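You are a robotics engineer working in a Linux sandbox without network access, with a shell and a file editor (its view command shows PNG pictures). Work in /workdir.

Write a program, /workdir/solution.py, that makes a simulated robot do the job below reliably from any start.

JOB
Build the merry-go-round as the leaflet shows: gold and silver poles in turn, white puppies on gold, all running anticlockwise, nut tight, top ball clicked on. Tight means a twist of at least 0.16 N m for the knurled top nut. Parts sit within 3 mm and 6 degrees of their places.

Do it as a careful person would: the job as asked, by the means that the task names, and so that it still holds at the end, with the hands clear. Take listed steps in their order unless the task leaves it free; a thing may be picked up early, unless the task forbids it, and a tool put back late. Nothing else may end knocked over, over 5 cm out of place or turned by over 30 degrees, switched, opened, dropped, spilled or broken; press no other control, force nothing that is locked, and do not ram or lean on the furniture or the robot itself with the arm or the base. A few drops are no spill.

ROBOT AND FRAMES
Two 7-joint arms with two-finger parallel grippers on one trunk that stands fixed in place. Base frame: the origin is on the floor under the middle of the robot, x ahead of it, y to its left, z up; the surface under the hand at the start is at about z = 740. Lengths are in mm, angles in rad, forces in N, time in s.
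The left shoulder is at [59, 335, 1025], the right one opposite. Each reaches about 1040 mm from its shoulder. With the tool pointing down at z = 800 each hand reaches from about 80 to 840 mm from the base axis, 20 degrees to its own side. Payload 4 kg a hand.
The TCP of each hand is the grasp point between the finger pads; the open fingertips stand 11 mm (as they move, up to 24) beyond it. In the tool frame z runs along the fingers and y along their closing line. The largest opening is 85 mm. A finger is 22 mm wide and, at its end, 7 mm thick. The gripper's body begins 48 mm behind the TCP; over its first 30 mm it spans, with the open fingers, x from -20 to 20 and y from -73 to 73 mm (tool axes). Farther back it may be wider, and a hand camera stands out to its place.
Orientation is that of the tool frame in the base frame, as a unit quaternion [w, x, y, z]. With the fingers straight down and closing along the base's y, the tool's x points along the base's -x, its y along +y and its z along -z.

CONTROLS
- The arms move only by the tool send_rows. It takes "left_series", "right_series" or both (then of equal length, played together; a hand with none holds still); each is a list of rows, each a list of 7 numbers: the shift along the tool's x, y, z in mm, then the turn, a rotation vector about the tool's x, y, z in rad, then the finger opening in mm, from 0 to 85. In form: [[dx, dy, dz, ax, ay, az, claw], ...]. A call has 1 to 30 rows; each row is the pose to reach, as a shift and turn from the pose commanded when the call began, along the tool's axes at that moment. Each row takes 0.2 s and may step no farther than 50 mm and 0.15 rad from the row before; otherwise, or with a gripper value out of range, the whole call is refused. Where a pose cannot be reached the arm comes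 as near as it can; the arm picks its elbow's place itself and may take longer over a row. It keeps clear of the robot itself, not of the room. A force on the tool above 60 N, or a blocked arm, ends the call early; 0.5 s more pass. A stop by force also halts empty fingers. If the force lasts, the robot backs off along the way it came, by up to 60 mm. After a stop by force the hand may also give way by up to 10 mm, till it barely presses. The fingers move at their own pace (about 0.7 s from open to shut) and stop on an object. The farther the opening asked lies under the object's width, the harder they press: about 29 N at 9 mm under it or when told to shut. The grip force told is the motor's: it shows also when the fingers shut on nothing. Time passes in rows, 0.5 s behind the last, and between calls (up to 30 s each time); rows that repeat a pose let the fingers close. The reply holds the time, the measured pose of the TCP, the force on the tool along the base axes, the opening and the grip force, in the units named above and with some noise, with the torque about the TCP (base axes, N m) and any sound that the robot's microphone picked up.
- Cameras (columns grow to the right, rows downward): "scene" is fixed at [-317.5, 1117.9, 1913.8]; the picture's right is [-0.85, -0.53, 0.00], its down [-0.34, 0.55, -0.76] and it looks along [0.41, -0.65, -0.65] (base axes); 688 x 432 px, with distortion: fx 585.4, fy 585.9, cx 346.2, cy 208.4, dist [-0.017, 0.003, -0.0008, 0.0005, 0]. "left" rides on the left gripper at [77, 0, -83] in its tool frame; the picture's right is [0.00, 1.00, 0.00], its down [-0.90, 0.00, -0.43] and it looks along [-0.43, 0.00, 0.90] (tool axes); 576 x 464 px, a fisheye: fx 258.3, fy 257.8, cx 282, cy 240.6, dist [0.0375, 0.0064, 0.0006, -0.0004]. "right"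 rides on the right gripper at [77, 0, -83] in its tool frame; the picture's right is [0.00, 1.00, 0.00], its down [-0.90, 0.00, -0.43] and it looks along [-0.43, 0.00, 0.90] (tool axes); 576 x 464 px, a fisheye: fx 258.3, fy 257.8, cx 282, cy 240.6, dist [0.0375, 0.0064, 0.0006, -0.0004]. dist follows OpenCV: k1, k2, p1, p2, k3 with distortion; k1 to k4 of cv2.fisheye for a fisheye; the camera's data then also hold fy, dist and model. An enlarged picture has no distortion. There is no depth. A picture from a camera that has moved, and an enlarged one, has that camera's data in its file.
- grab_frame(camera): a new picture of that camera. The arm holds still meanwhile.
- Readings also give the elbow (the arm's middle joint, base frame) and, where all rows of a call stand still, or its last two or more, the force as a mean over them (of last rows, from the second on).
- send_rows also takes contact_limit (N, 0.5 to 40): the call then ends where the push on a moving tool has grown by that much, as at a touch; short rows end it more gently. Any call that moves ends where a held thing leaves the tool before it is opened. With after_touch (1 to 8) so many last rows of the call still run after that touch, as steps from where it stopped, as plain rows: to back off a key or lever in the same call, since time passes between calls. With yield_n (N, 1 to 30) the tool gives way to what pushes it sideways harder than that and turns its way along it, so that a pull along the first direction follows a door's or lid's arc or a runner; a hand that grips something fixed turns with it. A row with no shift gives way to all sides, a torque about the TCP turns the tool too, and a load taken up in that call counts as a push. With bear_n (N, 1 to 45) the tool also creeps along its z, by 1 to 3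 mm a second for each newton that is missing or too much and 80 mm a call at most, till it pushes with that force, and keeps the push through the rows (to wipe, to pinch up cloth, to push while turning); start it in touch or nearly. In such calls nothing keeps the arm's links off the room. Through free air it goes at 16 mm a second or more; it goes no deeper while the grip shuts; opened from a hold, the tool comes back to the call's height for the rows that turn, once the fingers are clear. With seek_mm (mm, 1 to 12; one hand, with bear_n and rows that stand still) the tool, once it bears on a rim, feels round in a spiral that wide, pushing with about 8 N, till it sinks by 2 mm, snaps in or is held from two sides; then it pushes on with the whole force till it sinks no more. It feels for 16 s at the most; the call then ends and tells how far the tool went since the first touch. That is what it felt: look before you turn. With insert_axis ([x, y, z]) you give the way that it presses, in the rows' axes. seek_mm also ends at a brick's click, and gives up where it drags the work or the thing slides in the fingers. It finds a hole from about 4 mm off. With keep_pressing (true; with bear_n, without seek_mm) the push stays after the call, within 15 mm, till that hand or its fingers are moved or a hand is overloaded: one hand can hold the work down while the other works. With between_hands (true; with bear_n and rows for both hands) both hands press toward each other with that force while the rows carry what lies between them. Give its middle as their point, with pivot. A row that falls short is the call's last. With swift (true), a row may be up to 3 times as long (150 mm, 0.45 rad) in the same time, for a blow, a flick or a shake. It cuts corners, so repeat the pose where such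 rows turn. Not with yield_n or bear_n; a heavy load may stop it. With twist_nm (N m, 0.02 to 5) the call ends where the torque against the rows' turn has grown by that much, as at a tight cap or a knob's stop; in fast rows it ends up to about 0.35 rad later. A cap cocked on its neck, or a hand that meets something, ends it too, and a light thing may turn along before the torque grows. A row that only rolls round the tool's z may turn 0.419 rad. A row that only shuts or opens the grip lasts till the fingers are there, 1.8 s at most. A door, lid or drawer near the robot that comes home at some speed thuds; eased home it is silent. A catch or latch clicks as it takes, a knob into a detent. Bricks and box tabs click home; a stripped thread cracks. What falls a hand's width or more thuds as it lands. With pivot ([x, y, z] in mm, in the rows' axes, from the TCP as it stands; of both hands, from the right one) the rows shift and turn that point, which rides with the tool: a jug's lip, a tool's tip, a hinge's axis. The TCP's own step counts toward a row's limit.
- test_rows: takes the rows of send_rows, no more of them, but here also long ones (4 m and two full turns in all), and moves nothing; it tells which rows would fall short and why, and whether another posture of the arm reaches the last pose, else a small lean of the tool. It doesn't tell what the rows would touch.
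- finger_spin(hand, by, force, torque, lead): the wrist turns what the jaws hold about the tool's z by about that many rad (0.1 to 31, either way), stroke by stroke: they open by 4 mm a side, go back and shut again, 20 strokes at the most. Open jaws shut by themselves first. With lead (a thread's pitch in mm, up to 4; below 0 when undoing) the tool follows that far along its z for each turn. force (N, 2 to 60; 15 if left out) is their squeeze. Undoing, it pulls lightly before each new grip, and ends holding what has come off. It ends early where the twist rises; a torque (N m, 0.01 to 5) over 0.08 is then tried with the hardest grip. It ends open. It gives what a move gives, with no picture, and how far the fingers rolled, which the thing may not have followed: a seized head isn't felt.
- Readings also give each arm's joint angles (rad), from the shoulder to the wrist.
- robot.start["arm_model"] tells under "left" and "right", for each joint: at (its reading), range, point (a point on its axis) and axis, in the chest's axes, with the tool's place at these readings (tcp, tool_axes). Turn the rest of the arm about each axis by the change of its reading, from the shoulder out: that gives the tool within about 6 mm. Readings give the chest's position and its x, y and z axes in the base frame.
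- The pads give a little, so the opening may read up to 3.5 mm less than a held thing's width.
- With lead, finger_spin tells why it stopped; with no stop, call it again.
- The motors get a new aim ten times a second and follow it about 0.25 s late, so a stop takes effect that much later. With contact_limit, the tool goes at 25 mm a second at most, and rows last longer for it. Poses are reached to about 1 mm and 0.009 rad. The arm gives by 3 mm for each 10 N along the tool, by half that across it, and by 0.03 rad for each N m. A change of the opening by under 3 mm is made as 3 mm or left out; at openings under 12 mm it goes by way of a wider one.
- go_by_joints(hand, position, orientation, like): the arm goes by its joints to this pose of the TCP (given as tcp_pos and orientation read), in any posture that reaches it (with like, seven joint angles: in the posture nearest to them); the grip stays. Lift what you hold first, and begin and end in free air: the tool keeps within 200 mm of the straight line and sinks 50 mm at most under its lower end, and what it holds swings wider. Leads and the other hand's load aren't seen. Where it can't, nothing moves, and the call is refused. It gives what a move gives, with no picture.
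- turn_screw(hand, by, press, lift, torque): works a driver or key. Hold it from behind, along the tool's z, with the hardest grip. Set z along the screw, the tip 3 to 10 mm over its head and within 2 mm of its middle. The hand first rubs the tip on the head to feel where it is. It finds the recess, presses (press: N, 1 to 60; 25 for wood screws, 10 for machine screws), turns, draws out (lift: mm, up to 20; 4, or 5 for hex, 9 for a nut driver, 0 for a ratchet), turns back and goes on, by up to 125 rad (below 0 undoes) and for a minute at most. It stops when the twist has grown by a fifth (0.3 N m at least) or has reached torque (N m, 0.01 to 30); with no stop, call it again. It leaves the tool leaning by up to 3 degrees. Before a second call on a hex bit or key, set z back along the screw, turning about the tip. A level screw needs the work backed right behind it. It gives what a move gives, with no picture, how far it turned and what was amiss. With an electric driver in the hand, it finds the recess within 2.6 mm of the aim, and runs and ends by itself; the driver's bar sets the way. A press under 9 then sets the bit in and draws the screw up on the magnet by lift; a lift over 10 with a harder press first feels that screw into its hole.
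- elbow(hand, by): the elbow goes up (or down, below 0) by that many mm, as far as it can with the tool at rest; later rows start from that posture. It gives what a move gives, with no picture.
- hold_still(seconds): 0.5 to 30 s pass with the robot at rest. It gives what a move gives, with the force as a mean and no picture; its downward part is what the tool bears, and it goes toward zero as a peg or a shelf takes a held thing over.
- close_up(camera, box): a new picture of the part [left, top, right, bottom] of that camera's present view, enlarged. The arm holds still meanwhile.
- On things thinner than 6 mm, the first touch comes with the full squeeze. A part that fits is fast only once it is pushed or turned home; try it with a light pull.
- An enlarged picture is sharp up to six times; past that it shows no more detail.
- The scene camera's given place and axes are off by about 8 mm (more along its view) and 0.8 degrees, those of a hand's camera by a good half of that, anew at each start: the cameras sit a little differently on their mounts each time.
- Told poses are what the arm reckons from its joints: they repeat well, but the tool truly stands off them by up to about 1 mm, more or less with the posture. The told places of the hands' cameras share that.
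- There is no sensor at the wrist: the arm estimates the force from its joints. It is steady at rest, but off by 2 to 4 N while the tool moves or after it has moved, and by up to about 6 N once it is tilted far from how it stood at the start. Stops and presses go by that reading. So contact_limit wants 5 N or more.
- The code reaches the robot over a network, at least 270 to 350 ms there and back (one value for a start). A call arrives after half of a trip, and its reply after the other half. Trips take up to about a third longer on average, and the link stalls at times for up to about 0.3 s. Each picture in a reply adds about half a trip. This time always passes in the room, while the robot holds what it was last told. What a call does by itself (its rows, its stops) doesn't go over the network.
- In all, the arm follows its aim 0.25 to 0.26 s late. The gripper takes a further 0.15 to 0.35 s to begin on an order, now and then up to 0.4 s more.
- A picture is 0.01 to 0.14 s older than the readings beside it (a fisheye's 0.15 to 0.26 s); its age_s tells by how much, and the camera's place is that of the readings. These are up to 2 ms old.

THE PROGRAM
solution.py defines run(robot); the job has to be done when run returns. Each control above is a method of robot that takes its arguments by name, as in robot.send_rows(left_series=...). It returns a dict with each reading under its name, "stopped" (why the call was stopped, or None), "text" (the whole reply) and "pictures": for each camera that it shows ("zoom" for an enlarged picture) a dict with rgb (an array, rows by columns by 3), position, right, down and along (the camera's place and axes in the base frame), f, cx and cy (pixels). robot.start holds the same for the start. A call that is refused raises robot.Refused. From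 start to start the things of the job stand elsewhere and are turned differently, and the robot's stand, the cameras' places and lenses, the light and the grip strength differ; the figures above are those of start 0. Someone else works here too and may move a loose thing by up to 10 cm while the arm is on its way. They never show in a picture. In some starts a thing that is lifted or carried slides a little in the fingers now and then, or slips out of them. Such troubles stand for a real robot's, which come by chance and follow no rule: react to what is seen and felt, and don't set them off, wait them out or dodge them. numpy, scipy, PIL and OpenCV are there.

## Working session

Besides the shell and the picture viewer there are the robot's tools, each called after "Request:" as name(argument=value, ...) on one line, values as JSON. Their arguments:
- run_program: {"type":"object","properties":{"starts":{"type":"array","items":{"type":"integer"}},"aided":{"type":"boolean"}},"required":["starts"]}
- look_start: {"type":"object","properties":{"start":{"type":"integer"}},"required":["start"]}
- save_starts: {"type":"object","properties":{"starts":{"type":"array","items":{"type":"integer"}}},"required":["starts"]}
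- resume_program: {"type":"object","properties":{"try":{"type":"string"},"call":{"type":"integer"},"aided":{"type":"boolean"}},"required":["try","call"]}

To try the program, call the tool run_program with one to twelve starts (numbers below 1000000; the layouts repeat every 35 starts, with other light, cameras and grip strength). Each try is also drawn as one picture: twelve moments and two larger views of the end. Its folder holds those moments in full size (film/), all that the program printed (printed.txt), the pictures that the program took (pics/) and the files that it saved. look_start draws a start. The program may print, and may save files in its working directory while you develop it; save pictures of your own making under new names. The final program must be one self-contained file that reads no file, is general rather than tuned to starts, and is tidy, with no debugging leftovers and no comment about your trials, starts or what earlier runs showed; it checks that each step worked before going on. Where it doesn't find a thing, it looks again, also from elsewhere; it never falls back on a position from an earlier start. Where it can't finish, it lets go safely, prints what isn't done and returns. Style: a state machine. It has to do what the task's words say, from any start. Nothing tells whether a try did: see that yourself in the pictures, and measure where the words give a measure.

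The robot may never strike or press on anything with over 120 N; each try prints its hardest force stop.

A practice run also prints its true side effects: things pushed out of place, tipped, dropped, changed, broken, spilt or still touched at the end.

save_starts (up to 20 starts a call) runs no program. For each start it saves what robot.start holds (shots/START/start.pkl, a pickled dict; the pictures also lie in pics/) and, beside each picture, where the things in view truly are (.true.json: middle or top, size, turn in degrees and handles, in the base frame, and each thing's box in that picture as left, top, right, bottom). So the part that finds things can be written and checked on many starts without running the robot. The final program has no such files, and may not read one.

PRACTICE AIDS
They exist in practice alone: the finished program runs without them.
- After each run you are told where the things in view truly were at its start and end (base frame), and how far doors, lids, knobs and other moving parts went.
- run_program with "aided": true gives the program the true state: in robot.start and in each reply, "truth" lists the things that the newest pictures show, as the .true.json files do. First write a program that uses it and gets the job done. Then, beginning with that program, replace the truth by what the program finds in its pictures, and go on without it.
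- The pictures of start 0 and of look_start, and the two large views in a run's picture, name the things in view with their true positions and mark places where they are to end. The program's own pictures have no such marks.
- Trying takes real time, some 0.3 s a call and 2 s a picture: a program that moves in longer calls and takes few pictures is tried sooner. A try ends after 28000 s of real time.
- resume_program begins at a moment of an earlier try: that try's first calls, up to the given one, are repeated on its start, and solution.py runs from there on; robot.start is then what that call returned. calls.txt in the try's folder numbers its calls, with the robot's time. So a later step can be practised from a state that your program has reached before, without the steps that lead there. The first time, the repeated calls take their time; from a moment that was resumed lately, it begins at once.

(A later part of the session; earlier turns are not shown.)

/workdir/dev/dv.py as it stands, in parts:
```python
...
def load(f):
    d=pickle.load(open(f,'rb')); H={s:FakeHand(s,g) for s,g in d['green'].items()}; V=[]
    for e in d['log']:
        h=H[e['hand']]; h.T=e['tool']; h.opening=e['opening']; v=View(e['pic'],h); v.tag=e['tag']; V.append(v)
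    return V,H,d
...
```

Request:
run_program(starts=[54,58,62,28,29,30,31,32,33,34], aided=true)

```text
start 54: the program ran to its end; ended at 1683 s after 783 calls; force stops 0; side effects: none; picture: runs/036_start54/film.png
truly, at the start (base frame, mm): round red base middle [543.0, -89.0, 847.0], turned -101.0 degrees; white bearing ring middle [369.0, -354.0, 762.0], turned -90.0 degrees; teal turntable middle [543.0, 160.0, 772.0], turned -90.0 degrees; gold pole middle [423.0, -245.0, 806.0], turned -90.0 degrees; white wooden puppy middle [417.0, 237.0, 777.0], turned -90.0 degrees; silver pole middle [423.0, -283.0, 806.0], turned -90.0 degrees; brown wooden puppy middle [417.0, 159.0, 777.0], turned -90.0 degrees; gold pole middle [423.0, -359.0, 806.0], turned -90.0 degrees; white wooden puppy middle [417.0, 81.0, 777.0], turned -90.0 degrees; silver pole middle [423.0, -321.0, 806.0], turned -90.0 degrees; brown wooden puppy middle [365.0, 237.0, 777.0], turned -90.0 degrees; gold pole middle [423.0, -397.0, 806.0], turned -90.0 degrees; white wooden puppy middle [365.0, 159.0, 777.0], turned -90.0 degrees; silver pole middle [423.0, -435.0, 806.0], turned -90.0 degrees; brown wooden puppy middle [365.0, 81.0, 777.0], turned -90.0 degrees; striped drum middle [374.0, -175.0, 763.0], turned 173.0 degrees
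truly, at the end (base frame, mm): round red base middle [543.0, -89.0, 847.0], turned -101.0 degrees; teal turntable middle [543.0, -89.0, 786.0], turned -89.0 degrees; gold pole middle [487.0, -59.0, 827.0], turned -28.0 degrees; white wooden puppy middle [544.0, -152.0, 836.0], turned 92.0 degrees; silver pole middle [488.0, -123.0, 827.0], turned -59.0 degrees; brown wooden puppy middle [489.0, -123.0, 817.0], turned -59.0 degrees; gold pole middle [597.0, -56.0, 827.0], turned 31.0 degrees; white wooden puppy middle [597.0, -57.0, 836.0], turned -149.0 degrees; silver pole middle [541.0, -25.0, 827.0], turned 1.0 degrees; brown wooden puppy middle [540.0, -25.0, 817.0], turned -179.0 degrees; gold pole middle [544.0, -153.0, 827.0], turned -88.0 degrees; white wooden puppy middle [486.0, -58.0, 836.0], turned 151.0 degrees; silver pole middle [599.0, -120.0, 827.0], turned -29.0 degrees; brown wooden puppy middle [598.0, -120.0, 817.0], turned 151.0 degrees; striped drum middle [543.0, -89.0, 822.0], turned -84.0 degrees; yellow column middle [543.0, -89.0, 860.0], turned 61.0 degrees
left 0 t 1682.4 real 2156

start 58: the program ran to its end; ended at 2015 s after 932 calls; force stops 0; side effects: none; picture: runs/036_start58/film.png
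truly, at the start (base frame, mm): round red base middle [411.0, 57.0, 847.0], turned -2.0 degrees; white bearing ring middle [319.0, -204.0, 762.0], turned -90.0 degrees; teal turntable middle [508.0, 316.0, 772.0], turned -87.0 degrees; gold pole middle [373.0, -95.0, 806.0], turned -90.0 degrees; white wooden puppy middle [378.0, 385.0, 777.0], turned -87.0 degrees; silver pole middle [373.0, -133.0, 806.0], turned -90.0 degrees; brown wooden puppy middle [382.0, 307.0, 777.0], turned -87.0 degrees; gold pole middle [373.0, -209.0, 806.0], turned -90.0 degrees; white wooden puppy middle [387.0, 229.0, 777.0], turned -87.0 degrees; silver pole middle [373.0, -171.0, 806.0], turned -90.0 degrees; brown wooden puppy middle [326.0, 382.0, 777.0], turned -87.0 degrees; gold pole middle [373.0, -247.0, 806.0], turned -90.0 degrees; white wooden puppy middle [330.0, 304.0, 777.0], turned -87.0 degrees; silver pole middle [373.0, -285.0, 806.0], turned -90.0 degrees; brown wooden puppy middle [335.0, 226.0, 777.0], turned -87.0 degrees; striped drum middle [319.0, -102.0, 780.0], turned -90.0 degrees
truly, at the end (base frame, mm): round red base middle [411.0, 57.0, 847.0], turned -2.0 degrees; teal turntable middle [410.0, 57.0, 786.0], turned -118.0 degrees; white wooden puppy middle [375.0, 111.0, 836.0], turned -148.0 degrees; brown wooden puppy middle [346.0, 54.0, 817.0], turned -170.0 degrees; silver pole middle [347.0, 55.0, 827.0], turned 8.0 degrees; gold pole middle [376.0, 111.0, 827.0], turned 32.0 degrees; striped canopy middle [411.0, 57.0, 892.0], turned -43.0 degrees; teal bead middle [411.0, 57.0, 924.0], turned 6.0 degrees; knurled top nut middle [411.0, 57.0, 939.0], turned -147.0 degrees; red top ball middle [411.0, 57.0, 961.0], turned -50.0 degrees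; puppy holder middle [450.0, 312.0, 755.0], turned -87.0 degrees
aim: the base is not where it was
aim: the base is not where it was
aim: the base is not where it was
left 0 t 2014.7 real 2634

start 62: the program ran to its end; ended at 1723 s after 784 calls; force stops 0; side effects: none; picture: runs/036_start62/film.png
truly, at the start (base frame, mm): round red base middle [566.0, 20.0, 847.0], turned 84.0 degrees; white bearing ring middle [469.0, -254.0, 762.0], turned -90.0 degrees; teal turntable middle [643.0, 260.0, 772.0], turned -90.0 degrees; gold pole middle [523.0, -145.0, 806.0], turned -90.0 degrees; white wooden puppy middle [517.0, 337.0, 777.0], turned -90.0 degrees; silver pole middle [523.0, -183.0, 806.0], turned -90.0 degrees; brown wooden puppy middle [517.0, 259.0, 777.0], turned -90.0 degrees; gold pole middle [523.0, -259.0, 806.0], turned -90.0 degrees; white wooden puppy middle [517.0, 181.0, 777.0], turned -90.0 degrees; silver pole middle [523.0, -221.0, 806.0], turned -90.0 degrees; brown wooden puppy middle [465.0, 337.0, 777.0], turned -90.0 degrees; gold pole middle [523.0, -297.0, 806.0], turned -90.0 degrees; white wooden puppy middle [465.0, 259.0, 777.0], turned -90.0 degrees; silver pole middle [523.0, -335.0, 806.0], turned -90.0 degrees; brown wooden puppy middle [465.0, 181.0, 777.0], turned -90.0 degrees; striped drum middle [438.0, -151.0, 780.0], turned -145.0 degrees
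truly, at the end (base frame, mm): round red base middle [566.0, 20.0, 847.0], turned 84.0 degrees; teal turntable middle [566.0, 21.0, 786.0], turned -158.0 degrees; gold pole middle [574.0, 84.0, 827.0], turned -98.0 degrees; white wooden puppy middle [616.0, -18.0, 836.0], turned 150.0 degrees; brown wooden puppy middle [625.0, 46.0, 817.0], turned 113.0 degrees; gold pole middle [507.0, -4.0, 827.0], turned -68.0 degrees; white wooden puppy middle [507.0, -3.0, 836.0], turned 113.0 degrees; silver pole middle [558.0, -43.0, 827.0], turned -7.0 degrees; brown wooden puppy middle [557.0, -43.0, 817.0], turned 173.0 degrees; gold pole middle [617.0, -18.0, 827.0], turned -34.0 degrees; white wooden puppy middle [575.0, 85.0, 836.0], turned 82.0 degrees; silver pole middle [625.0, 45.0, 827.0], turned -67.0 degrees; brown wooden puppy middle [515.0, 60.0, 817.0], turned 142.0 degrees; striped drum middle [566.0, 21.0, 822.0], turned -139.0 degrees; yellow column middle [566.0, 21.0, 860.0], turned 53.0 degrees; striped canopy middle [565.0, 21.0, 892.0], turned -38.0 degrees
left 0 t 1723.2 real 2275

start 28: the program ran to its end; ended at 1846 s after 838 calls; force stops 0; side effects: none; picture: runs/036_start28/film.png
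truly, at the start (base frame, mm): round red base middle [591.0, 27.0, 847.0], turned 91.0 degrees; white bearing ring middle [423.0, -256.0, 762.0], turned -86.0 degrees; teal turntable middle [593.0, 260.0, 772.0], turned -90.0 degrees; gold pole middle [469.0, -143.0, 806.0], turned -86.0 degrees; white wooden puppy middle [467.0, 337.0, 777.0], turned -90.0 degrees; silver pole middle [472.0, -181.0, 806.0], turned -86.0 degrees; brown wooden puppy middle [467.0, 259.0, 777.0], turned -90.0 degrees; gold pole middle [477.0, -257.0, 806.0], turned -86.0 degrees; white wooden puppy middle [467.0, 181.0, 777.0], turned -90.0 degrees; silver pole middle [474.0, -219.0, 806.0], turned -86.0 degrees; brown wooden puppy middle [415.0, 337.0, 777.0], turned -90.0 degrees; gold pole middle [480.0, -295.0, 806.0], turned -86.0 degrees; white wooden puppy middle [415.0, 259.0, 777.0], turned -90.0 degrees; silver pole middle [483.0, -332.0, 806.0], turned -86.0 degrees; brown wooden puppy middle [415.0, 181.0, 777.0], turned -90.0 degrees; striped drum middle [416.0, -154.0, 780.0], turned -86.0 degrees
truly, at the end (base frame, mm): round red base middle [591.0, 27.0, 847.0], turned 91.0 degrees; teal turntable middle [592.0, 27.0, 786.0], turned -102.0 degrees; gold pole middle [653.0, 47.0, 827.0], turned -72.0 degrees; white wooden puppy middle [544.0, 70.0, 836.0], turned 139.0 degrees; silver pole middle [639.0, -16.0, 827.0], turned -132.0 degrees; brown wooden puppy middle [640.0, -15.0, 817.0], turned 48.0 degrees; gold pole middle [545.0, 70.0, 827.0], turned -41.0 degrees; white wooden puppy middle [653.0, 48.0, 836.0], turned 108.0 degrees; silver pole middle [531.0, 7.0, 827.0], turned 18.0 degrees; brown wooden puppy middle [604.0, 90.0, 817.0], turned 173.0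 degrees; gold pole middle [578.0, -36.0, 827.0], turned -11.0 degrees; white wooden puppy middle [577.0, -36.0, 836.0], turned 170.0 degrees; silver pole middle [605.0, 90.0, 827.0], turned -8.0 degrees; brown wooden puppy middle [530.0, 7.0, 817.0], turned -162.0 degrees; striped drum middle [592.0, 27.0, 822.0], turned 67.0 degrees; yellow column middle [592.0, 27.0, 860.0], turned 53.0 degrees
aim: the base is not where it was
left 0 t 1845.5 real 2357

start 29: the program ran to its end; ended at 1826 s after 843 calls; force stops 0; side effects: none; picture: runs/036_start29/film.png
truly, at the start (base frame, mm): round red base middle [449.0, 59.0, 847.0], turned -104.0 degrees; white bearing ring middle [319.0, -204.0, 762.0], turned -90.0 degrees; teal turntable middle [512.0, 308.0, 772.0], turned -90.0 degrees; gold pole middle [373.0, -95.0, 806.0], turned -90.0 degrees; white wooden puppy middle [387.0, 386.0, 777.0], turned -90.0 degrees; silver pole middle [373.0, -133.0, 806.0], turned -90.0 degrees; brown wooden puppy middle [386.0, 308.0, 777.0], turned -90.0 degrees; gold pole middle [373.0, -209.0, 806.0], turned -90.0 degrees; white wooden puppy middle [386.0, 230.0, 777.0], turned -90.0 degrees; silver pole middle [373.0, -171.0, 806.0], turned -90.0 degrees; brown wooden puppy middle [335.0, 387.0, 777.0], turned -90.0 degrees; gold pole middle [373.0, -247.0, 806.0], turned -90.0 degrees; white wooden puppy middle [334.0, 309.0, 777.0], turned -90.0 degrees; silver pole middle [373.0, -285.0, 806.0], turned -90.0 degrees; brown wooden puppy middle [334.0, 231.0, 777.0], turned -90.0 degrees; striped drum middle [319.0, -102.0, 780.0], turned -90.0 degrees
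truly, at the end (base frame, mm): round red base middle [449.0, 59.0, 847.0], turned -104.0 degrees; teal turntable middle [449.0, 59.0, 786.0], turned -119.0 degrees; gold pole middle [416.0, 114.0, 827.0], turned -59.0 degrees; white wooden puppy middle [415.0, 115.0, 836.0], turned 121.0 degrees; silver pole middle [483.0, 5.0, 827.0], turned -149.0 degrees; brown wooden puppy middle [384.0, 58.0, 817.0], turned -178.0 degrees; gold pole middle [419.0, 3.0, 827.0], turned 151.0 degrees; white wooden puppy middle [512.0, 61.0, 836.0], turned -179.0 degrees; silver pole middle [385.0, 58.0, 827.0], turned 2.0 degrees; brown wooden puppy middle [479.0, 115.0, 817.0], turned -119.0 degrees; gold pole middle [513.0, 61.0, 827.0], turned -178.0 degrees; white wooden puppy middle [420.0, 3.0, 836.0], turned -29.0 degrees; brown wooden puppy middle [484.0, 5.0, 817.0], turned 31.0 degrees; striped drum middle [449.0, 59.0, 822.0], turned 90.0 degrees; yellow column middle [450.0, 60.0, 860.0], turned 164.0 degrees; striped canopy middle [449.0, 59.0, 892.0], turned -73.0 degrees
grasp: the nut slipped out of the fingers
left 0 t 1825.4 real 2402

start 30: the program ran to its end; ended at 1876 s after 850 calls; force stops 0; side effects: none; picture: runs/036_start30/film.png
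truly, at the start (base frame, mm): round red base middle [579.0, 54.0, 847.0], turned -82.0 degrees; white bearing ring middle [419.0, -204.0, 762.0], turned -90.0 degrees; teal turntable middle [599.0, 316.0, 772.0], turned -85.0 degrees; gold pole middle [473.0, -95.0, 806.0], turned -90.0 degrees; white wooden puppy middle [468.0, 383.0, 777.0], turned -85.0 degrees; silver pole middle [473.0, -133.0, 806.0], turned -90.0 degrees; brown wooden puppy middle [474.0, 305.0, 777.0], turned -85.0 degrees; gold pole middle [473.0, -209.0, 806.0], turned -90.0 degrees; white wooden puppy middle [480.0, 227.0, 777.0], turned -85.0 degrees; silver pole middle [473.0, -171.0, 806.0], turned -90.0 degrees; brown wooden puppy middle [416.0, 378.0, 777.0], turned -85.0 degrees; gold pole middle [473.0, -247.0, 806.0], turned -90.0 degrees; white wooden puppy middle [422.0, 301.0, 777.0], turned -85.0 degrees; silver pole middle [473.0, -285.0, 806.0], turned -90.0 degrees; brown wooden puppy middle [428.0, 223.0, 777.0], turned -85.0 degrees; striped drum middle [388.0, -16.0, 763.0], turned -6.0 degrees
truly, at the end (base frame, mm): round red base middle [578.0, 54.0, 847.0], turned -82.0 degrees; teal turntable middle [579.0, 54.0, 786.0], turned 118.0 degrees; gold pole middle [613.0, 108.0, 827.0], turned -32.0 degrees; white wooden puppy middle [515.0, 58.0, 836.0], turned 87.0 degrees; silver pole middle [549.0, 111.0, 827.0], turned -62.0 degrees; brown wooden puppy middle [643.0, 51.0, 817.0], turned -93.0 degrees; gold pole middle [515.0, 57.0, 827.0], turned -92.0 degrees; white wooden puppy middle [612.0, 108.0, 836.0], turned 148.0 degrees; silver pole middle [643.0, 51.0, 827.0], turned -92.0 degrees; brown wooden puppy middle [544.0, -1.0, 817.0], turned -122.0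 degrees; gold pole middle [608.0, -2.0, 827.0], turned -152.0 degrees; white wooden puppy middle [609.0, -3.0, 836.0], turned 27.0 degrees; silver pole middle [544.0, 0.0, 827.0], turned 58.0 degrees; brown wooden puppy middle [549.0, 111.0, 817.0], turned 118.0 degrees; striped drum middle [579.0, 54.0, 822.0], turned 142.0 degrees; yellow column middle [579.0, 54.0, 860.0], turned 58.0 degrees
aim: the base is not where it was
left 0 t 1876.3 real 2424

start 31: the program ran to its end; ended at 1799 s after 804 calls; force stops 0; side effects: none; picture: runs/036_start31/film.png
truly, at the start (base frame, mm): round red base middle [511.0, 28.0, 847.0], turned -86.0 degrees; white bearing ring middle [419.0, -254.0, 762.0], turned -90.0 degrees; teal turntable middle [593.0, 260.0, 772.0], turned -90.0 degrees; gold pole middle [473.0, -145.0, 806.0], turned -90.0 degrees; white wooden puppy middle [467.0, 337.0, 777.0], turned -90.0 degrees; silver pole middle [473.0, -183.0, 806.0], turned -90.0 degrees; brown wooden puppy middle [467.0, 259.0, 777.0], turned -90.0 degrees; gold pole middle [473.0, -259.0, 806.0], turned -90.0 degrees; white wooden puppy middle [467.0, 181.0, 777.0], turned -90.0 degrees; silver pole middle [473.0, -221.0, 806.0], turned -90.0 degrees; brown wooden puppy middle [415.0, 337.0, 777.0], turned -90.0 degrees; gold pole middle [473.0, -297.0, 806.0], turned -90.0 degrees; white wooden puppy middle [415.0, 259.0, 777.0], turned -90.0 degrees; silver pole middle [473.0, -335.0, 806.0], turned -90.0 degrees; brown wooden puppy middle [415.0, 181.0, 777.0], turned -90.0 degrees; striped drum middle [416.0, -73.0, 763.0], turned 4.0 degrees
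truly, at the end (base frame, mm): round red base middle [511.0, 28.0, 847.0], turned -86.0 degrees; teal turntable middle [512.0, 28.0, 786.0], turned 107.0 degrees; gold pole middle [493.0, 89.0, 827.0], turned 17.0 degrees; white wooden puppy middle [467.0, -19.0, 836.0], turned -133.0 degrees; brown wooden puppy middle [555.0, 74.0, 817.0], turned -133.0 degrees; gold pole middle [468.0, -19.0, 827.0], turned 47.0 degrees; white wooden puppy middle [574.0, 14.0, 836.0], turned 77.0 degrees; silver pole middle [449.0, 42.0, 827.0], turned -13.0 degrees; brown wooden puppy middle [529.0, -33.0, 817.0], turned -163.0 degrees; gold pole middle [574.0, 14.0, 827.0], turned -101.0 degrees; white wooden puppy middle [492.0, 89.0, 836.0], turned -163.0 degrees; silver pole middle [530.0, -33.0, 827.0], turned -163.0 degrees; brown wooden puppy middle [448.0, 43.0, 817.0], turned 167.0 degrees; striped drum middle [512.0, 28.0, 822.0], turned -152.0 degrees; yellow column middle [511.0, 28.0, 860.0], turned 75.0 degrees; striped canopy middle [511.0, 28.0, 892.0], turned -86.0 degrees
insert: the left arm has no free way
left 0 t 1798.9 real 2321

start 32: the program ran to its end; ended at 1967 s after 877 calls; force stops 0; side effects: none; picture: runs/036_start32/film.png
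truly, at the start (base frame, mm): round red base middle [470.0, 108.0, 847.0], turned 110.0 degrees; white bearing ring middle [319.0, -154.0, 762.0], turned -90.0 degrees; teal turntable middle [493.0, 360.0, 772.0], turned -90.0 degrees; gold pole middle [373.0, -45.0, 806.0], turned -90.0 degrees; white wooden puppy middle [367.0, 437.0, 777.0], turned -90.0 degrees; silver pole middle [373.0, -83.0, 806.0], turned -90.0 degrees; brown wooden puppy middle [367.0, 359.0, 777.0], turned -90.0 degrees; gold pole middle [373.0, -159.0, 806.0], turned -90.0 degrees; white wooden puppy middle [367.0, 281.0, 777.0], turned -90.0 degrees; silver pole middle [373.0, -121.0, 806.0], turned -90.0 degrees; brown wooden puppy middle [315.0, 437.0, 777.0], turned -90.0 degrees; gold pole middle [373.0, -197.0, 806.0], turned -90.0 degrees; white wooden puppy middle [315.0, 359.0, 777.0], turned -90.0 degrees; silver pole middle [373.0, -235.0, 806.0], turned -90.0 degrees; brown wooden puppy middle [315.0, 281.0, 777.0], turned -90.0 degrees; striped drum middle [319.0, -52.0, 780.0], turned -90.0 degrees
truly, at the end (base frame, mm): round red base middle [470.0, 108.0, 847.0], turned 110.0 degrees; teal turntable middle [470.0, 108.0, 786.0], turned -109.0 degrees; gold pole middle [533.0, 120.0, 827.0], turned -169.0 degrees; silver pole middle [407.0, 96.0, 827.0], turned -79.0 degrees; brown wooden puppy middle [492.0, 168.0, 817.0], turned -19.0 degrees; gold pole middle [449.0, 47.0, 827.0], turned 161.0 degrees; white wooden puppy middle [449.0, 47.0, 836.0], turned -20.0 degrees; silver pole middle [512.0, 60.0, 827.0], turned -139.0 degrees; brown wooden puppy middle [407.0, 97.0, 817.0], turned 101.0 degrees; gold pole middle [428.0, 157.0, 827.0], turned 131.0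 degrees; white wooden puppy middle [427.0, 157.0, 836.0], turned 130.0 degrees; silver pole middle [491.0, 169.0, 827.0], turned 161.0 degrees; brown wooden puppy middle [512.0, 60.0, 817.0], turned 41.0 degrees; striped drum middle [470.0, 108.0, 822.0], turned -121.0 degrees; yellow column middle [470.0, 108.0, 860.0], turned 59.0 degrees; striped canopy middle [470.0, 108.0, 892.0], turned -113.0 degrees
insert: the silver pole slipped out of the fingers
grasp: the nut does not lie as it was measured
left 0 t 1967.2 real 2523

start 33: the program ran to its end; ended at 2198 s after 980 calls; force stops 0; side effects: none; picture: runs/036_start33/film.png
truly, at the start (base frame, mm): round red base middle [394.0, 5.0, 847.0], turned 7.0 degrees; white bearing ring middle [319.0, -254.0, 762.0], turned -90.0 degrees; teal turntable middle [493.0, 260.0, 772.0], turned -90.0 degrees; gold pole middle [373.0, -145.0, 806.0], turned -90.0 degrees; white wooden puppy middle [367.0, 337.0, 777.0], turned -90.0 degrees; silver pole middle [373.0, -183.0, 806.0], turned -90.0 degrees; brown wooden puppy middle [367.0, 259.0, 777.0], turned -90.0 degrees; gold pole middle [373.0, -259.0, 806.0], turned -90.0 degrees; white wooden puppy middle [367.0, 181.0, 777.0], turned -90.0 degrees; silver pole middle [373.0, -221.0, 806.0], turned -90.0 degrees; brown wooden puppy middle [315.0, 337.0, 777.0], turned -90.0 degrees; gold pole middle [373.0, -297.0, 806.0], turned -90.0 degrees; white wooden puppy middle [315.0, 259.0, 777.0], turned -90.0 degrees; silver pole middle [373.0, -335.0, 806.0], turned -90.0 degrees; brown wooden puppy middle [315.0, 181.0, 777.0], turned -90.0 degrees; striped drum middle [319.0, -152.0, 780.0], turned -90.0 degrees
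truly, at the end (base frame, mm): round red base middle [394.0, 5.0, 847.0], turned 7.0 degrees; teal turntable middle [394.0, 5.0, 786.0], turned -114.0 degrees; gold pole middle [457.0, 12.0, 827.0], turned -84.0 degrees; white wooden puppy middle [356.0, 57.0, 836.0], turned -144.0 degrees; silver pole middle [431.0, -46.0, 827.0], turned -144.0 degrees; brown wooden puppy middle [432.0, -46.0, 817.0], turned 36.0 degrees; gold pole middle [367.0, -53.0, 827.0], turned -114.0 degrees; white wooden puppy middle [457.0, 13.0, 836.0], turned 95.0 degrees; brown wooden puppy middle [419.0, 64.0, 817.0], turned 156.0 degrees; gold pole middle [356.0, 57.0, 827.0], turned 36.0 degrees; white wooden puppy middle [368.0, -53.0, 836.0], turned 66.0 degrees; silver pole middle [420.0, 64.0, 827.0], turned -24.0 degrees; brown wooden puppy middle [329.0, -2.0, 817.0], turned -84.0 degrees; striped drum middle [394.0, 5.0, 822.0], turned 92.0 degrees; yellow column middle [394.0, 5.0, 860.0], turned 96.0 degrees; striped canopy middle [394.0, 5.0, 892.0], turned -24.0 degrees
grasp: the fingers closed to 0.0 mm on the bearing ring
inspect: the bearing ring is not where it was
aim: the base is not where it was
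aim: the base is not where it was
grasp: the white puppy does not lie as it was measured
left 0 t 2198.2 real 2765

start 34: the program ran to its end; ended at 1885 s after 838 calls; force stops 0; side effects: none; picture: runs/036_start34/film.png
truly, at the start (base frame, mm): round red base middle [479.0, 107.0, 847.0], turned -79.0 degrees; white bearing ring middle [322.0, -152.0, 762.0], turned -89.0 degrees; teal turntable middle [493.0, 360.0, 772.0], turned -90.0 degrees; gold pole middle [375.0, -42.0, 806.0], turned -89.0 degrees; white wooden puppy middle [367.0, 437.0, 777.0], turned -90.0 degrees; silver pole middle [376.0, -80.0, 806.0], turned -89.0 degrees; brown wooden puppy middle [367.0, 359.0, 777.0], turned -90.0 degrees; gold pole middle [376.0, -156.0, 806.0], turned -89.0 degrees; white wooden puppy middle [367.0, 281.0, 777.0], turned -90.0 degrees; silver pole middle [376.0, -118.0, 806.0], turned -89.0 degrees; brown wooden puppy middle [315.0, 437.0, 777.0], turned -90.0 degrees; gold pole middle [377.0, -194.0, 806.0], turned -89.0 degrees; white wooden puppy middle [315.0, 359.0, 777.0], turned -90.0 degrees; silver pole middle [377.0, -232.0, 806.0], turned -89.0 degrees; brown wooden puppy middle [315.0, 281.0, 777.0], turned -90.0 degrees; striped drum middle [321.0, -50.0, 780.0], turned -89.0 degrees
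truly, at the end (base frame, mm): round red base middle [479.0, 107.0, 847.0], turned -79.0 degrees; white bearing ring middle [479.0, 107.0, 768.0], turned 47.0 degrees; teal turntable middle [479.0, 107.0, 786.0], turned 51.0 degrees; white wooden puppy middle [520.0, 158.0, 836.0], turned 46.0 degrees; brown wooden puppy middle [440.0, 58.0, 817.0], turned 51.0 degrees; silver pole middle [439.0, 57.0, 827.0], turned -130.0 degrees; brown wooden puppy middle [456.0, 168.0, 817.0], turned 111.0 degrees; striped canopy middle [479.0, 107.0, 892.0], turned -57.0 degrees; teal bead middle [479.0, 107.0, 924.0], turned 138.0 degrees; knurled top nut middle [479.0, 107.0, 939.0], turned 163.0 degrees; red top ball middle [479.0, 107.0, 961.0], turned -105.0 degrees; puppy holder middle [435.0, 360.0, 755.0], turned -90.0 degrees
left 0 t 1884.4 real 2488
```

```bash
cd /workdir/dev; cat > errs.py <<'E'
"""true errors of poles and puppies over time, from the truth saved with the fits"""
import sys,glob,pickle,numpy as np
def things(t): return t['things'] if isinstance(t,dict) else t
def table(run,verbose=False):
    rows={}; tt=None
    for f in sorted(glob.glob(run+'/fits/[0-9]*.pkl')):
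        d=pickle.load(open(f,'rb')); th=things(d['truth'] or [])
        tt=next((t for t in th if 'turntable' in t['name']),tt)
        if not tt or abs(tt['centre'][2]-786)>3: continue
        for t in th:
            if 'pole' in t['name'] and 'holder' not in t['name'] or 'wooden puppy' in t['name']:
                c=np.array(t['centre'][:2])-tt['centre'][:2]
                if abs(np.hypot(*c)-64)<9 and 810<t['centre'][2]<840:
                    a=np.degrees(np.arctan2(c[1],c[0])); k=round(((a-tt['yaw']+15)%30-15))
                    ideal=a-((a-tt['yaw']+15)%30-15); e=(t['yaw']-ideal+45)%90-45
                    rows.setdefault((t['name'].split()[0],round((ideal-tt['yaw'])%360/30)),[]).append((f[-7:-4],d['state'],d['part'],round(e,1),t['tilt']))
    return rows
if __name__=='__main__':
  for run in sys.argv[1:]:
    rows=table(run); out=[]
    for k,v in rows.items():
        if abs(v[-1][3])>3.4 or v[-1][4]>2:
            ch=[v[0]]+[b for a,b in zip(v,v[1:]) if abs(a[3]-b[3])>1.4 or abs(a[4]-b[4])>1.4]
            out.append(f"   {k} end {v[-1][3]} tilt {v[-1][4]} @{v[-1][0]}: "+' '.join(f'{c[0]}{c[1][:3]}/{(c[2] or "")[-5:]}:{c[3]}|{c[4]}' for c in ch[-5:]))
    print(run,len(rows)); print('\n'.join(out))
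E
python3 - <<'E'
import pickle,glob
d=pickle.load(open(sorted(glob.glob('/workdir/runs/036_start62/fits/[0-9]*.pkl'))[-1],'rb')); t=d['truth']; t=t['things'] if isinstance(t,dict) else t
print([x for x in t if 'puppy' in x['name']][0]); print([x for x in t if 'turntable' in x['name']][0])
E
python3 errs.py ../runs/036_start* | cut -c1-260
```

```text
{'name': 'white wooden puppy', 'centre': [616.0, -18.0, 836.0], 'size': [55.0, 12.0, 39.0], 'yaw': 150.0, 'tilt': 0, 'foot_top_z': [817.0, 856.0]}
{'name': 'teal turntable', 'centre': [566.0, 21.0, 786.0], 'size': [172.0, 172.0, 27.0], 'yaw': -158.0, 'tilt': 0, 'foot_top_z': [773.0, 800.0]}
../runs/036_start28 12
   ('silver', 6) end 4.0 tilt 0 @160: 037che/ pole:0.0|1 141che/bead:4.0|0
   ('brown', 6) end 5.0 tilt 0 @160: 089che/puppy:0.0|0 141che/bead:5.0|0
../runs/036_start29 12

../runs/036_start30 12

../runs/036_start31 12

../runs/036_start32 12

../runs/036_start33 12

../runs/036_start34 12
   ('white', 0) end -5.0 tilt 0 @149: 084che/puppy:0.0|0 140che/nut:-5.0|0
../runs/036_start54 12

../runs/036_start58 12
   ('silver', 10) end 6.0 tilt 0 @156: 052che/ pole:0.0|3 058che/ pole:0.0|1 125che/anopy:6.0|0
   ('brown', 10) end 8.0 tilt 0 @156: 099che/puppy:1.0|0 125che/anopy:8.0|0
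../runs/036_start62 12
   ('gold', 4) end 4.0 tilt 0 @146: 030che/ pole:0.0|0 048che/ pole:0.0|3 067che/puppy:0.0|0 133che/nut:4.0|0
   ('white', 4) end 8.0 tilt 0 @146: 067che/puppy:0.0|0 133che/nut:8.0|0
```

```bash
cd /workdir/dev; python3 - <<'E'
from errs import *
for run,keys in (('036_start28',[('silver',6),('brown',6)]),('036_start34',[('white',0),('gold',0)]),('036_start58',[('brown',10),('silver',10)]),('036_start62',[('white',4),('gold',4)])):
    rows=table('../runs/'+run)
    for k in keys:
        v=[c for c in rows.get(k,[]) if int(c[0])>105]
        last=None; s=''
        for c in v:
            if (c[1],c[2],c[3])!=last: s+=f' {c[0]}{c[1][:3]}/{(c[2] or "")[-4:]}:{c[3]:.0f}'
            last=c[1],c[2],c[3]
        print(run,k,s)
E
python3 errs.py ../runs/034_start* ../runs/026_start* | grep -v "^$" | cut -c1-200
```

```text
036_start28 ('silver', 6)  106rev/able:0 130aim/nopy:0 131ins/nopy:0 132gra/nopy:0 133ins/nopy:0 135che/nopy:0 136aim/bead:0 137ins/bead:0 138gra/bead:0 139ins/bead:0 141che/bead:4 142aim/nut:4 143ins/nut:4 144gra/nut:4 145ins/nut:4 147che/nut:4 148scr/nut:4 151che/nut:4 152aim/ball:4 153ins/ball:4 154gra/ball:4 155ins/ball:4 157cli/ball:4 160che/ball:4
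036_start28 ('brown', 6)  106rev/able:0 130aim/nopy:0 131ins/nopy:0 132gra/nopy:0 133ins/nopy:0 135che/nopy:0 136aim/bead:0 137ins/bead:0 138gra/bead:0 139ins/bead:0 141che/bead:5 142aim/nut:5 143ins/nut:5 144gra/nut:5 145ins/nut:5 147che/nut:5 148scr/nut:5 151che/nut:5 152aim/ball:5 153ins/ball:5 154gra/ball:5 155ins/ball:5 157cli/ball:5 160che/ball:5
036_start34 ('white', 0)  106rev/able:0 119aim/nopy:0 120ins/nopy:0 121gra/nopy:0 122ins/nopy:0 124che/nopy:0 125aim/bead:0 126ins/bead:0 127gra/bead:0 128ins/bead:0 130che/bead:0 131aim/nut:0 132ins/nut:0 133gra/nut:0 134ins/nut:0 136che/nut:0 137scr/nut:0 140che/nut:-5 141aim/ball:-5 142ins/ball:-5 143gra/ball:-5 144ins/ball:-5 146cli/ball:-5 149che/ball:-5
036_start34 ('gold', 0)  106rev/able:0 119aim/nopy:0 120ins/nopy:0 121gra/nopy:0 122ins/nopy:0 124che/nopy:0 125aim/bead:0 126ins/bead:0 127gra/bead:0 128ins/bead:0 130che/bead:0 131aim/nut:0 132ins/nut:0 133gra/nut:0 134ins/nut:0 136che/nut:0 137scr/nut:0 140che/nut:-1 141aim/ball:-1 142ins/ball:-1 143gra/ball:-1 144ins/ball:-1 146cli/ball:-1 149che/ball:-1
036_start58 ('brown', 10)  106che/uppy:1 107rev/able:1 120aim/nopy:1 121ins/nopy:1 122gra/nopy:1 123ins/nopy:1 125che/nopy:8 126aim/bead:8 129ins/bead:8 130gra/bead:8 131ins/bead:8 133che/bead:8 134aim/nut:8 135ins/nut:8 136gra/nut:8 137ins/nut:8 139che/nut:8 140scr/nut:8 143che/nut:8 144ins/ball:8 146gra/ball:8 147ins/ball:8 148aim/ball:8 149ins/ball:8 150gra/ball:8 151ins/ball:8 153cli/ball:8 156che/ball:8
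036_start58 ('silver', 10)  106che/uppy:1 107rev/able:1 120aim/nopy:1 121ins/nopy:1 122gra/nopy:1 123ins/nopy:1 125che/nopy:6 126aim/bead:6 129ins/bead:6 130gra/bead:6 131ins/bead:6 133che/bead:6 134aim/nut:6 135ins/nut:6 136gra/nut:6 137ins/nut:6 139che/nut:6 140scr/nut:6 143che/nut:6 144ins/ball:6 146gra/ball:6 147ins/ball:6 148aim/ball:6 149ins/ball:6 150gra/ball:6 151ins/ball:6 153cli/ball:6 156che/ball:6
036_start62 ('white', 4)  106rev/able:0 116aim/nopy:0 117ins/nopy:0 118gra/nopy:0 119ins/nopy:0 121che/nopy:0 122aim/bead:0 123ins/bead:0 124gra/bead:0 125ins/bead:0 127che/bead:0 128aim/nut:0 129ins/nut:0 130gra/nut:0 131ins/nut:0 133che/nut:8 134scr/nut:8 137che/nut:8 138aim/ball:8 139ins/ball:8 140gra/ball:8 141ins/ball:8 143cli/ball:8 146che/ball:8
036_start62 ('gold', 4)  106rev/able:0 116aim/nopy:0 117ins/nopy:0 118gra/nopy:0 119ins/nopy:0 121che/nopy:0 122aim/bead:0 123ins/bead:0 124gra/bead:0 125ins/bead:0 127che/bead:0 128aim/nut:0 129ins/nut:0 130gra/nut:0 131ins/nut:0 133che/nut:4 134scr/nut:4 137che/nut:4 138aim/ball:4 139ins/ball:4 140gra/ball:4 141ins/ball:4 143cli/ball:4 146che/ball:4
../runs/034_start17 12
../runs/034_start18 12
   ('gold', 0) end 0.0 tilt 4 @216: 057che/ pole:-1.0|3 063che/ pole:0.0|0 105che/puppy:0.0|3 119rev/table:0.0|0 172rev/table:0.0|3
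   ('white', 0) end 0.0 tilt 4 @216: 084che/puppy:0.0|0 105che/puppy:0.0|3 119rev/table:0.0|0 172rev/table:0.0|3
../runs/034_start19 12
../runs/034_start20 12
../runs/034_start21 12
   ('silver', 2) end -4.0 tilt 0 @154: 069che/ pole:0.0|0 130che/anopy:-4.0|0
   ('brown', 2) end -5.0 tilt 0 @154: 111che/puppy:0.0|0 130che/anopy:-5.0|0
../runs/034_start22 12
   ('white', 8) end 5.0 tilt 0 @158: 084che/puppy:0.0|0 134che/anopy:5.0|0
../runs/034_start23 12
../runs/034_start24 12
   ('silver', 6) end -4.0 tilt 0 @152: 043che/ pole:0.0|1 144che/nut:-4.0|0
   ('brown', 6) end -5.0 tilt 0 @152: 095che/puppy:0.0|0 144che/nut:-5.0|0
../runs/034_start25 12
../runs/034_start26 12
   ('gold', 0) end 0.0 tilt 3 @153: 062che/ pole:0.0|0 141che/nut:0.0|3
   ('white', 0) end 1.0 tilt 3 @153: 089che/puppy:1.0|0 141che/nut:1.0|3
../runs/026_start10 12
   ('gold', 6) end 4.0 tilt 0 @205: 054che/ pole:-0.0|0 107che/puppy:4.0|0
   ('white', 6) end 11.0 tilt 0 @205: 081che/puppy:0.0|0 107che/puppy:11.0|0
../runs/026_start11 12
   ('gold', 8) end 4.0 tilt 0 @169: 046che/ pole:0.0|0 158che/nut:4.0|0
   ('white', 8) end 10.0 tilt 0 @169: 078che/puppy:0.0|0 158che/nut:10.0|0
../runs/026_start12 12
../runs/026_start13 12
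../runs/026_start15 0
../runs/026_start16 12
../runs/026_start2 12
../runs/026_start3 3
   ('gold', 8) end 0.0 tilt 3 @070: 045che/ pole:0.0|3
../runs/026_start4 12
../runs/026_start6 12
   ('white', 8) end -10.0 tilt 0 @244: 087che/puppy:0.0|0 170rev/table:-10.0|0
../runs/026_start8 5
   ('gold', 2) end 0.0 tilt 4 @088: 064che/ pole:-0.0|0 083aim/ pole:0.0|4
   ('silver', 4) end -0.0 tilt 4 @088: 070che/ pole:-0.0|0 083aim/ pole:-0.0|4
../runs/026_start9 12
```

```bash
cd /workdir/runs; show(){ echo "== $1"; grep -B7 "loc#$2 " $1/log.txt | cut -c1-210; }; show 036_start28 141; show 036_start58 125; show 036_start62 133; show 034_start21 130;  show 034_start24 144; show 026_start11 158; n=$(grep -B9 "loc#133 " 036_start62/log.txt | grep -o "^\[[0-9]*" | tr -d '[' | head -1); sed -n "$n,$((n+16))p" 036_start62/calls.txt | tr '\n' ';'; ls 036_start62/ck_* | sed 's/.*ck_//' | sort -n | tail -8 | tr '\n' ' '
```

```text
== 036_start28
   pick right tilt 0 yaw -105 open 40.4 cost 0.69
   fit#138 q=0.94 at [ 458.2 -409.9  747.7] d=[ 0.  -0.   0.1] rot=[-0.  0. -0.] lean=0.0
[716 t=1451 real=1734] insert bead
   held#139 q=0.93 at [590.3  26.6 972.9] d=[ 0.2 -0.2  0.5] rot=[-0. -0. -0.] lean=0.1
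   fit#140 q=0.83 at [591.4  27.  939.1] d=[ 0.1  0.1 -0.1] rot=[-0. -0.  0.] lean=0.0
[724 t=1468 real=1758] release bead
[726 t=1471 real=1763] check bead
   loc#141 q=0.93 at [591.6  26.9 925. ] d=[0.3 0.  1.8] rot=[ 0.  -0.1  0. ] lean=0.1
== 036_start58
   pick right tilt 0 yaw -105 open 42 cost 1.01
   fit#122 q=0.98 at [ 491.2 -172.1  781.6] d=[ 0.4 -0.1 -0. ] rot=[-0. -0. -0.] lean=0.0
[689 t=1383 real=1701] insert canopy
   held#123 q=0.96 at [ 410.7   57.3 1004.8] d=[ 0.3  0.3 -0.2] rot=[-0.  -0.1  0. ] lean=0.2
   fit#124 q=0.00 at [410.6  57.7 939.5] d=[0. 0. 0.] rot=[0. 0. 0.] lean=0.0
[698 t=1399 real=1728] release canopy
[700 t=1403 real=1733] check canopy
   loc#125 q=1.00 at [410.4  57.4 891.8] d=[-0.2 -0.3  0.4] rot=[-0.1  0.1  0. ] lean=0.2
== 036_start62
   pick right tilt 0 yaw 180 open 41.6 cost 0.28
   fit#130 q=0.97 at [ 559.1 -289.7  764.3] d=[ 0.2  0.2 -0.1] rot=[-0.  0. -0.] lean=0.0
[691 t=1380 real=1714] insert nut
   held#131 q=0.98 at [565.6  18.9 973.1] d=[ 0.1 -0.4  0. ] rot=[ 0.1  0.1 -0. ] lean=0.5
   fit#132 q=0.55 at [566.3  19.3 939.4] d=[ 0.4 -0.6 -0.3] rot=[-0.  0. -0.] lean=0.0
[699 t=1393 real=1737] release nut
[701 t=1396 real=1741] check nut
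   loc#133 q=0.99 at [565.9  19.6 947.4] d=[ 0.  -0.3  0.6] rot=[ 0. -0. -0.] lean=0.0
== 034_start21
   pick right tilt 0 yaw -180 open 42 cost 0.78
   fit#127 q=0.94 at [ 440.  -222.4  781.2] d=[ 0.3  0.1 -0.1] rot=[-0. -0. -0.] lean=0.0
[689 t=1424 real=1691] insert canopy
   held#128 q=0.92 at [ 450.4    6.5 1004.2] d=[0.  0.1 0. ] rot=[-0.1  0.1  0. ] lean=0.2
   fit#129 q=0.00 at [450.8   6.4 938.6] d=[0. 0. 0.] rot=[0. 0. 0.] lean=0.0
[698 t=1442 real=1714] release canopy
[700 t=1446 real=1718] check canopy
   loc#130 q=0.99 at [450.6   6.3 891.3] d=[-0.2 -0.1  0.9] rot=[-0.1  0.2 -0. ] lean=0.2
== 034_start24
   loc#141 q=0.96 at [525.  -28.  947.1] d=[-0.3  0.   0.1] rot=[ 0.   0.1 -0. ] lean=0.1
   loc#142 q=0.96 at [525.  -28.  947.1] d=[-0.3  0.   4.1] rot=[0.  0.1 0. ] lean=0.1
   loc#143 q=0.43 at [525.  -27.9 938.8] d=[-0.3  0.1 -0.2] rot=[-0.1  0.   0. ] lean=0.0
   call 790 finger_spin stopped=None {'fingers rolled': 16.005, 'strokes': 6}  right: F=[2.6, -3.0, 0.8] w=41.6 p=[525.1, -28.0, 964.7]
   call 791 finger_spin stopped=None {'fingers rolled': 12.741, 'strokes': 5}  right: F=[2.1, -1.3, 1.2] w=41.6 p=[524.9, -27.9, 962.2]
   call 792 finger_spin stopped=the twist at the wrist rose to the torque asked for {'fingers rolled': 8.744, 'strokes': 5}  right: F=[2.3, -1.3, 1.6] w=41.1 p=[524.6, -27.6, 960.6]
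[793 t=1718 real=2168] check nut
   loc#144 q=0.96 at [524.9 -28.1 939.7] d=[-0.1 -0.1  1.2] rot=[-0. -0. -0.] lean=0.0
== 026_start11
   loc#155 q=0.96 at [496.  -42.8 945.8] d=[ 0.1 -0.  -0.8] rot=[-0.1  0.2  0. ] lean=0.2
   loc#156 q=0.95 at [496.  -42.8 945.8] d=[ 0.  -0.1  3.2] rot=[-0.1  0.2  0. ] lean=0.2
   loc#157 q=0.95 at [496.  -42.8 945.8] d=[ 0.  -0.1  7.2] rot=[-0.1  0.2 -0. ] lean=0.2
   call 801 finger_spin stopped=None {'fingers rolled': 16.005, 'strokes': 6}  right: F=[-3.0, -0.7, -3.9] w=41.4 p=[495.7, -42.8, 964.4]
   call 802 finger_spin stopped=None {'fingers rolled': 12.915, 'strokes': 5}  right: F=[-1.2, 2.0, -2.1] w=41.4 p=[495.7, -42.4, 962.1]
   call 803 finger_spin stopped=the twist at the wrist rose to the torque asked for {'fingers rolled': 8.308, 'strokes': 5}  right: F=[-2.8, 1.0, -2.5] w=42.2 p=[495.8, -42.4, 961.4]
[804 t=1785 real=2462] check nut
   loc#158 q=0.95 at [496.  -42.8 939.3] d=[ 0.  -0.   1.2] rot=[-0. -0.  0.] lean=0.0
684 1367.9 s close_up;685 1369.2 s test_rows;686 1371.0 s send_rows;687 1371.3 s close_up;688 1373.8 s send_rows;689 1375.7 s send_rows;690 1377.5 s send_rows;691 1379.6 s send_rows;692 1381.6 s send_rows;693 1384.7 s go_by_joints;694 1386.1 s send_rows;695 1386.5 s close_up;696 1387.5 s test_rows;697 1389.0 s send_rows;698 1391.4 s send_rows;699 1393.1 s send_rows;700 1394.7 s send_rows;568.pkl 602.pkl 609.pkl 642.pkl 672.pkl 702.pkl 721.pkl 780.pkl 
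```

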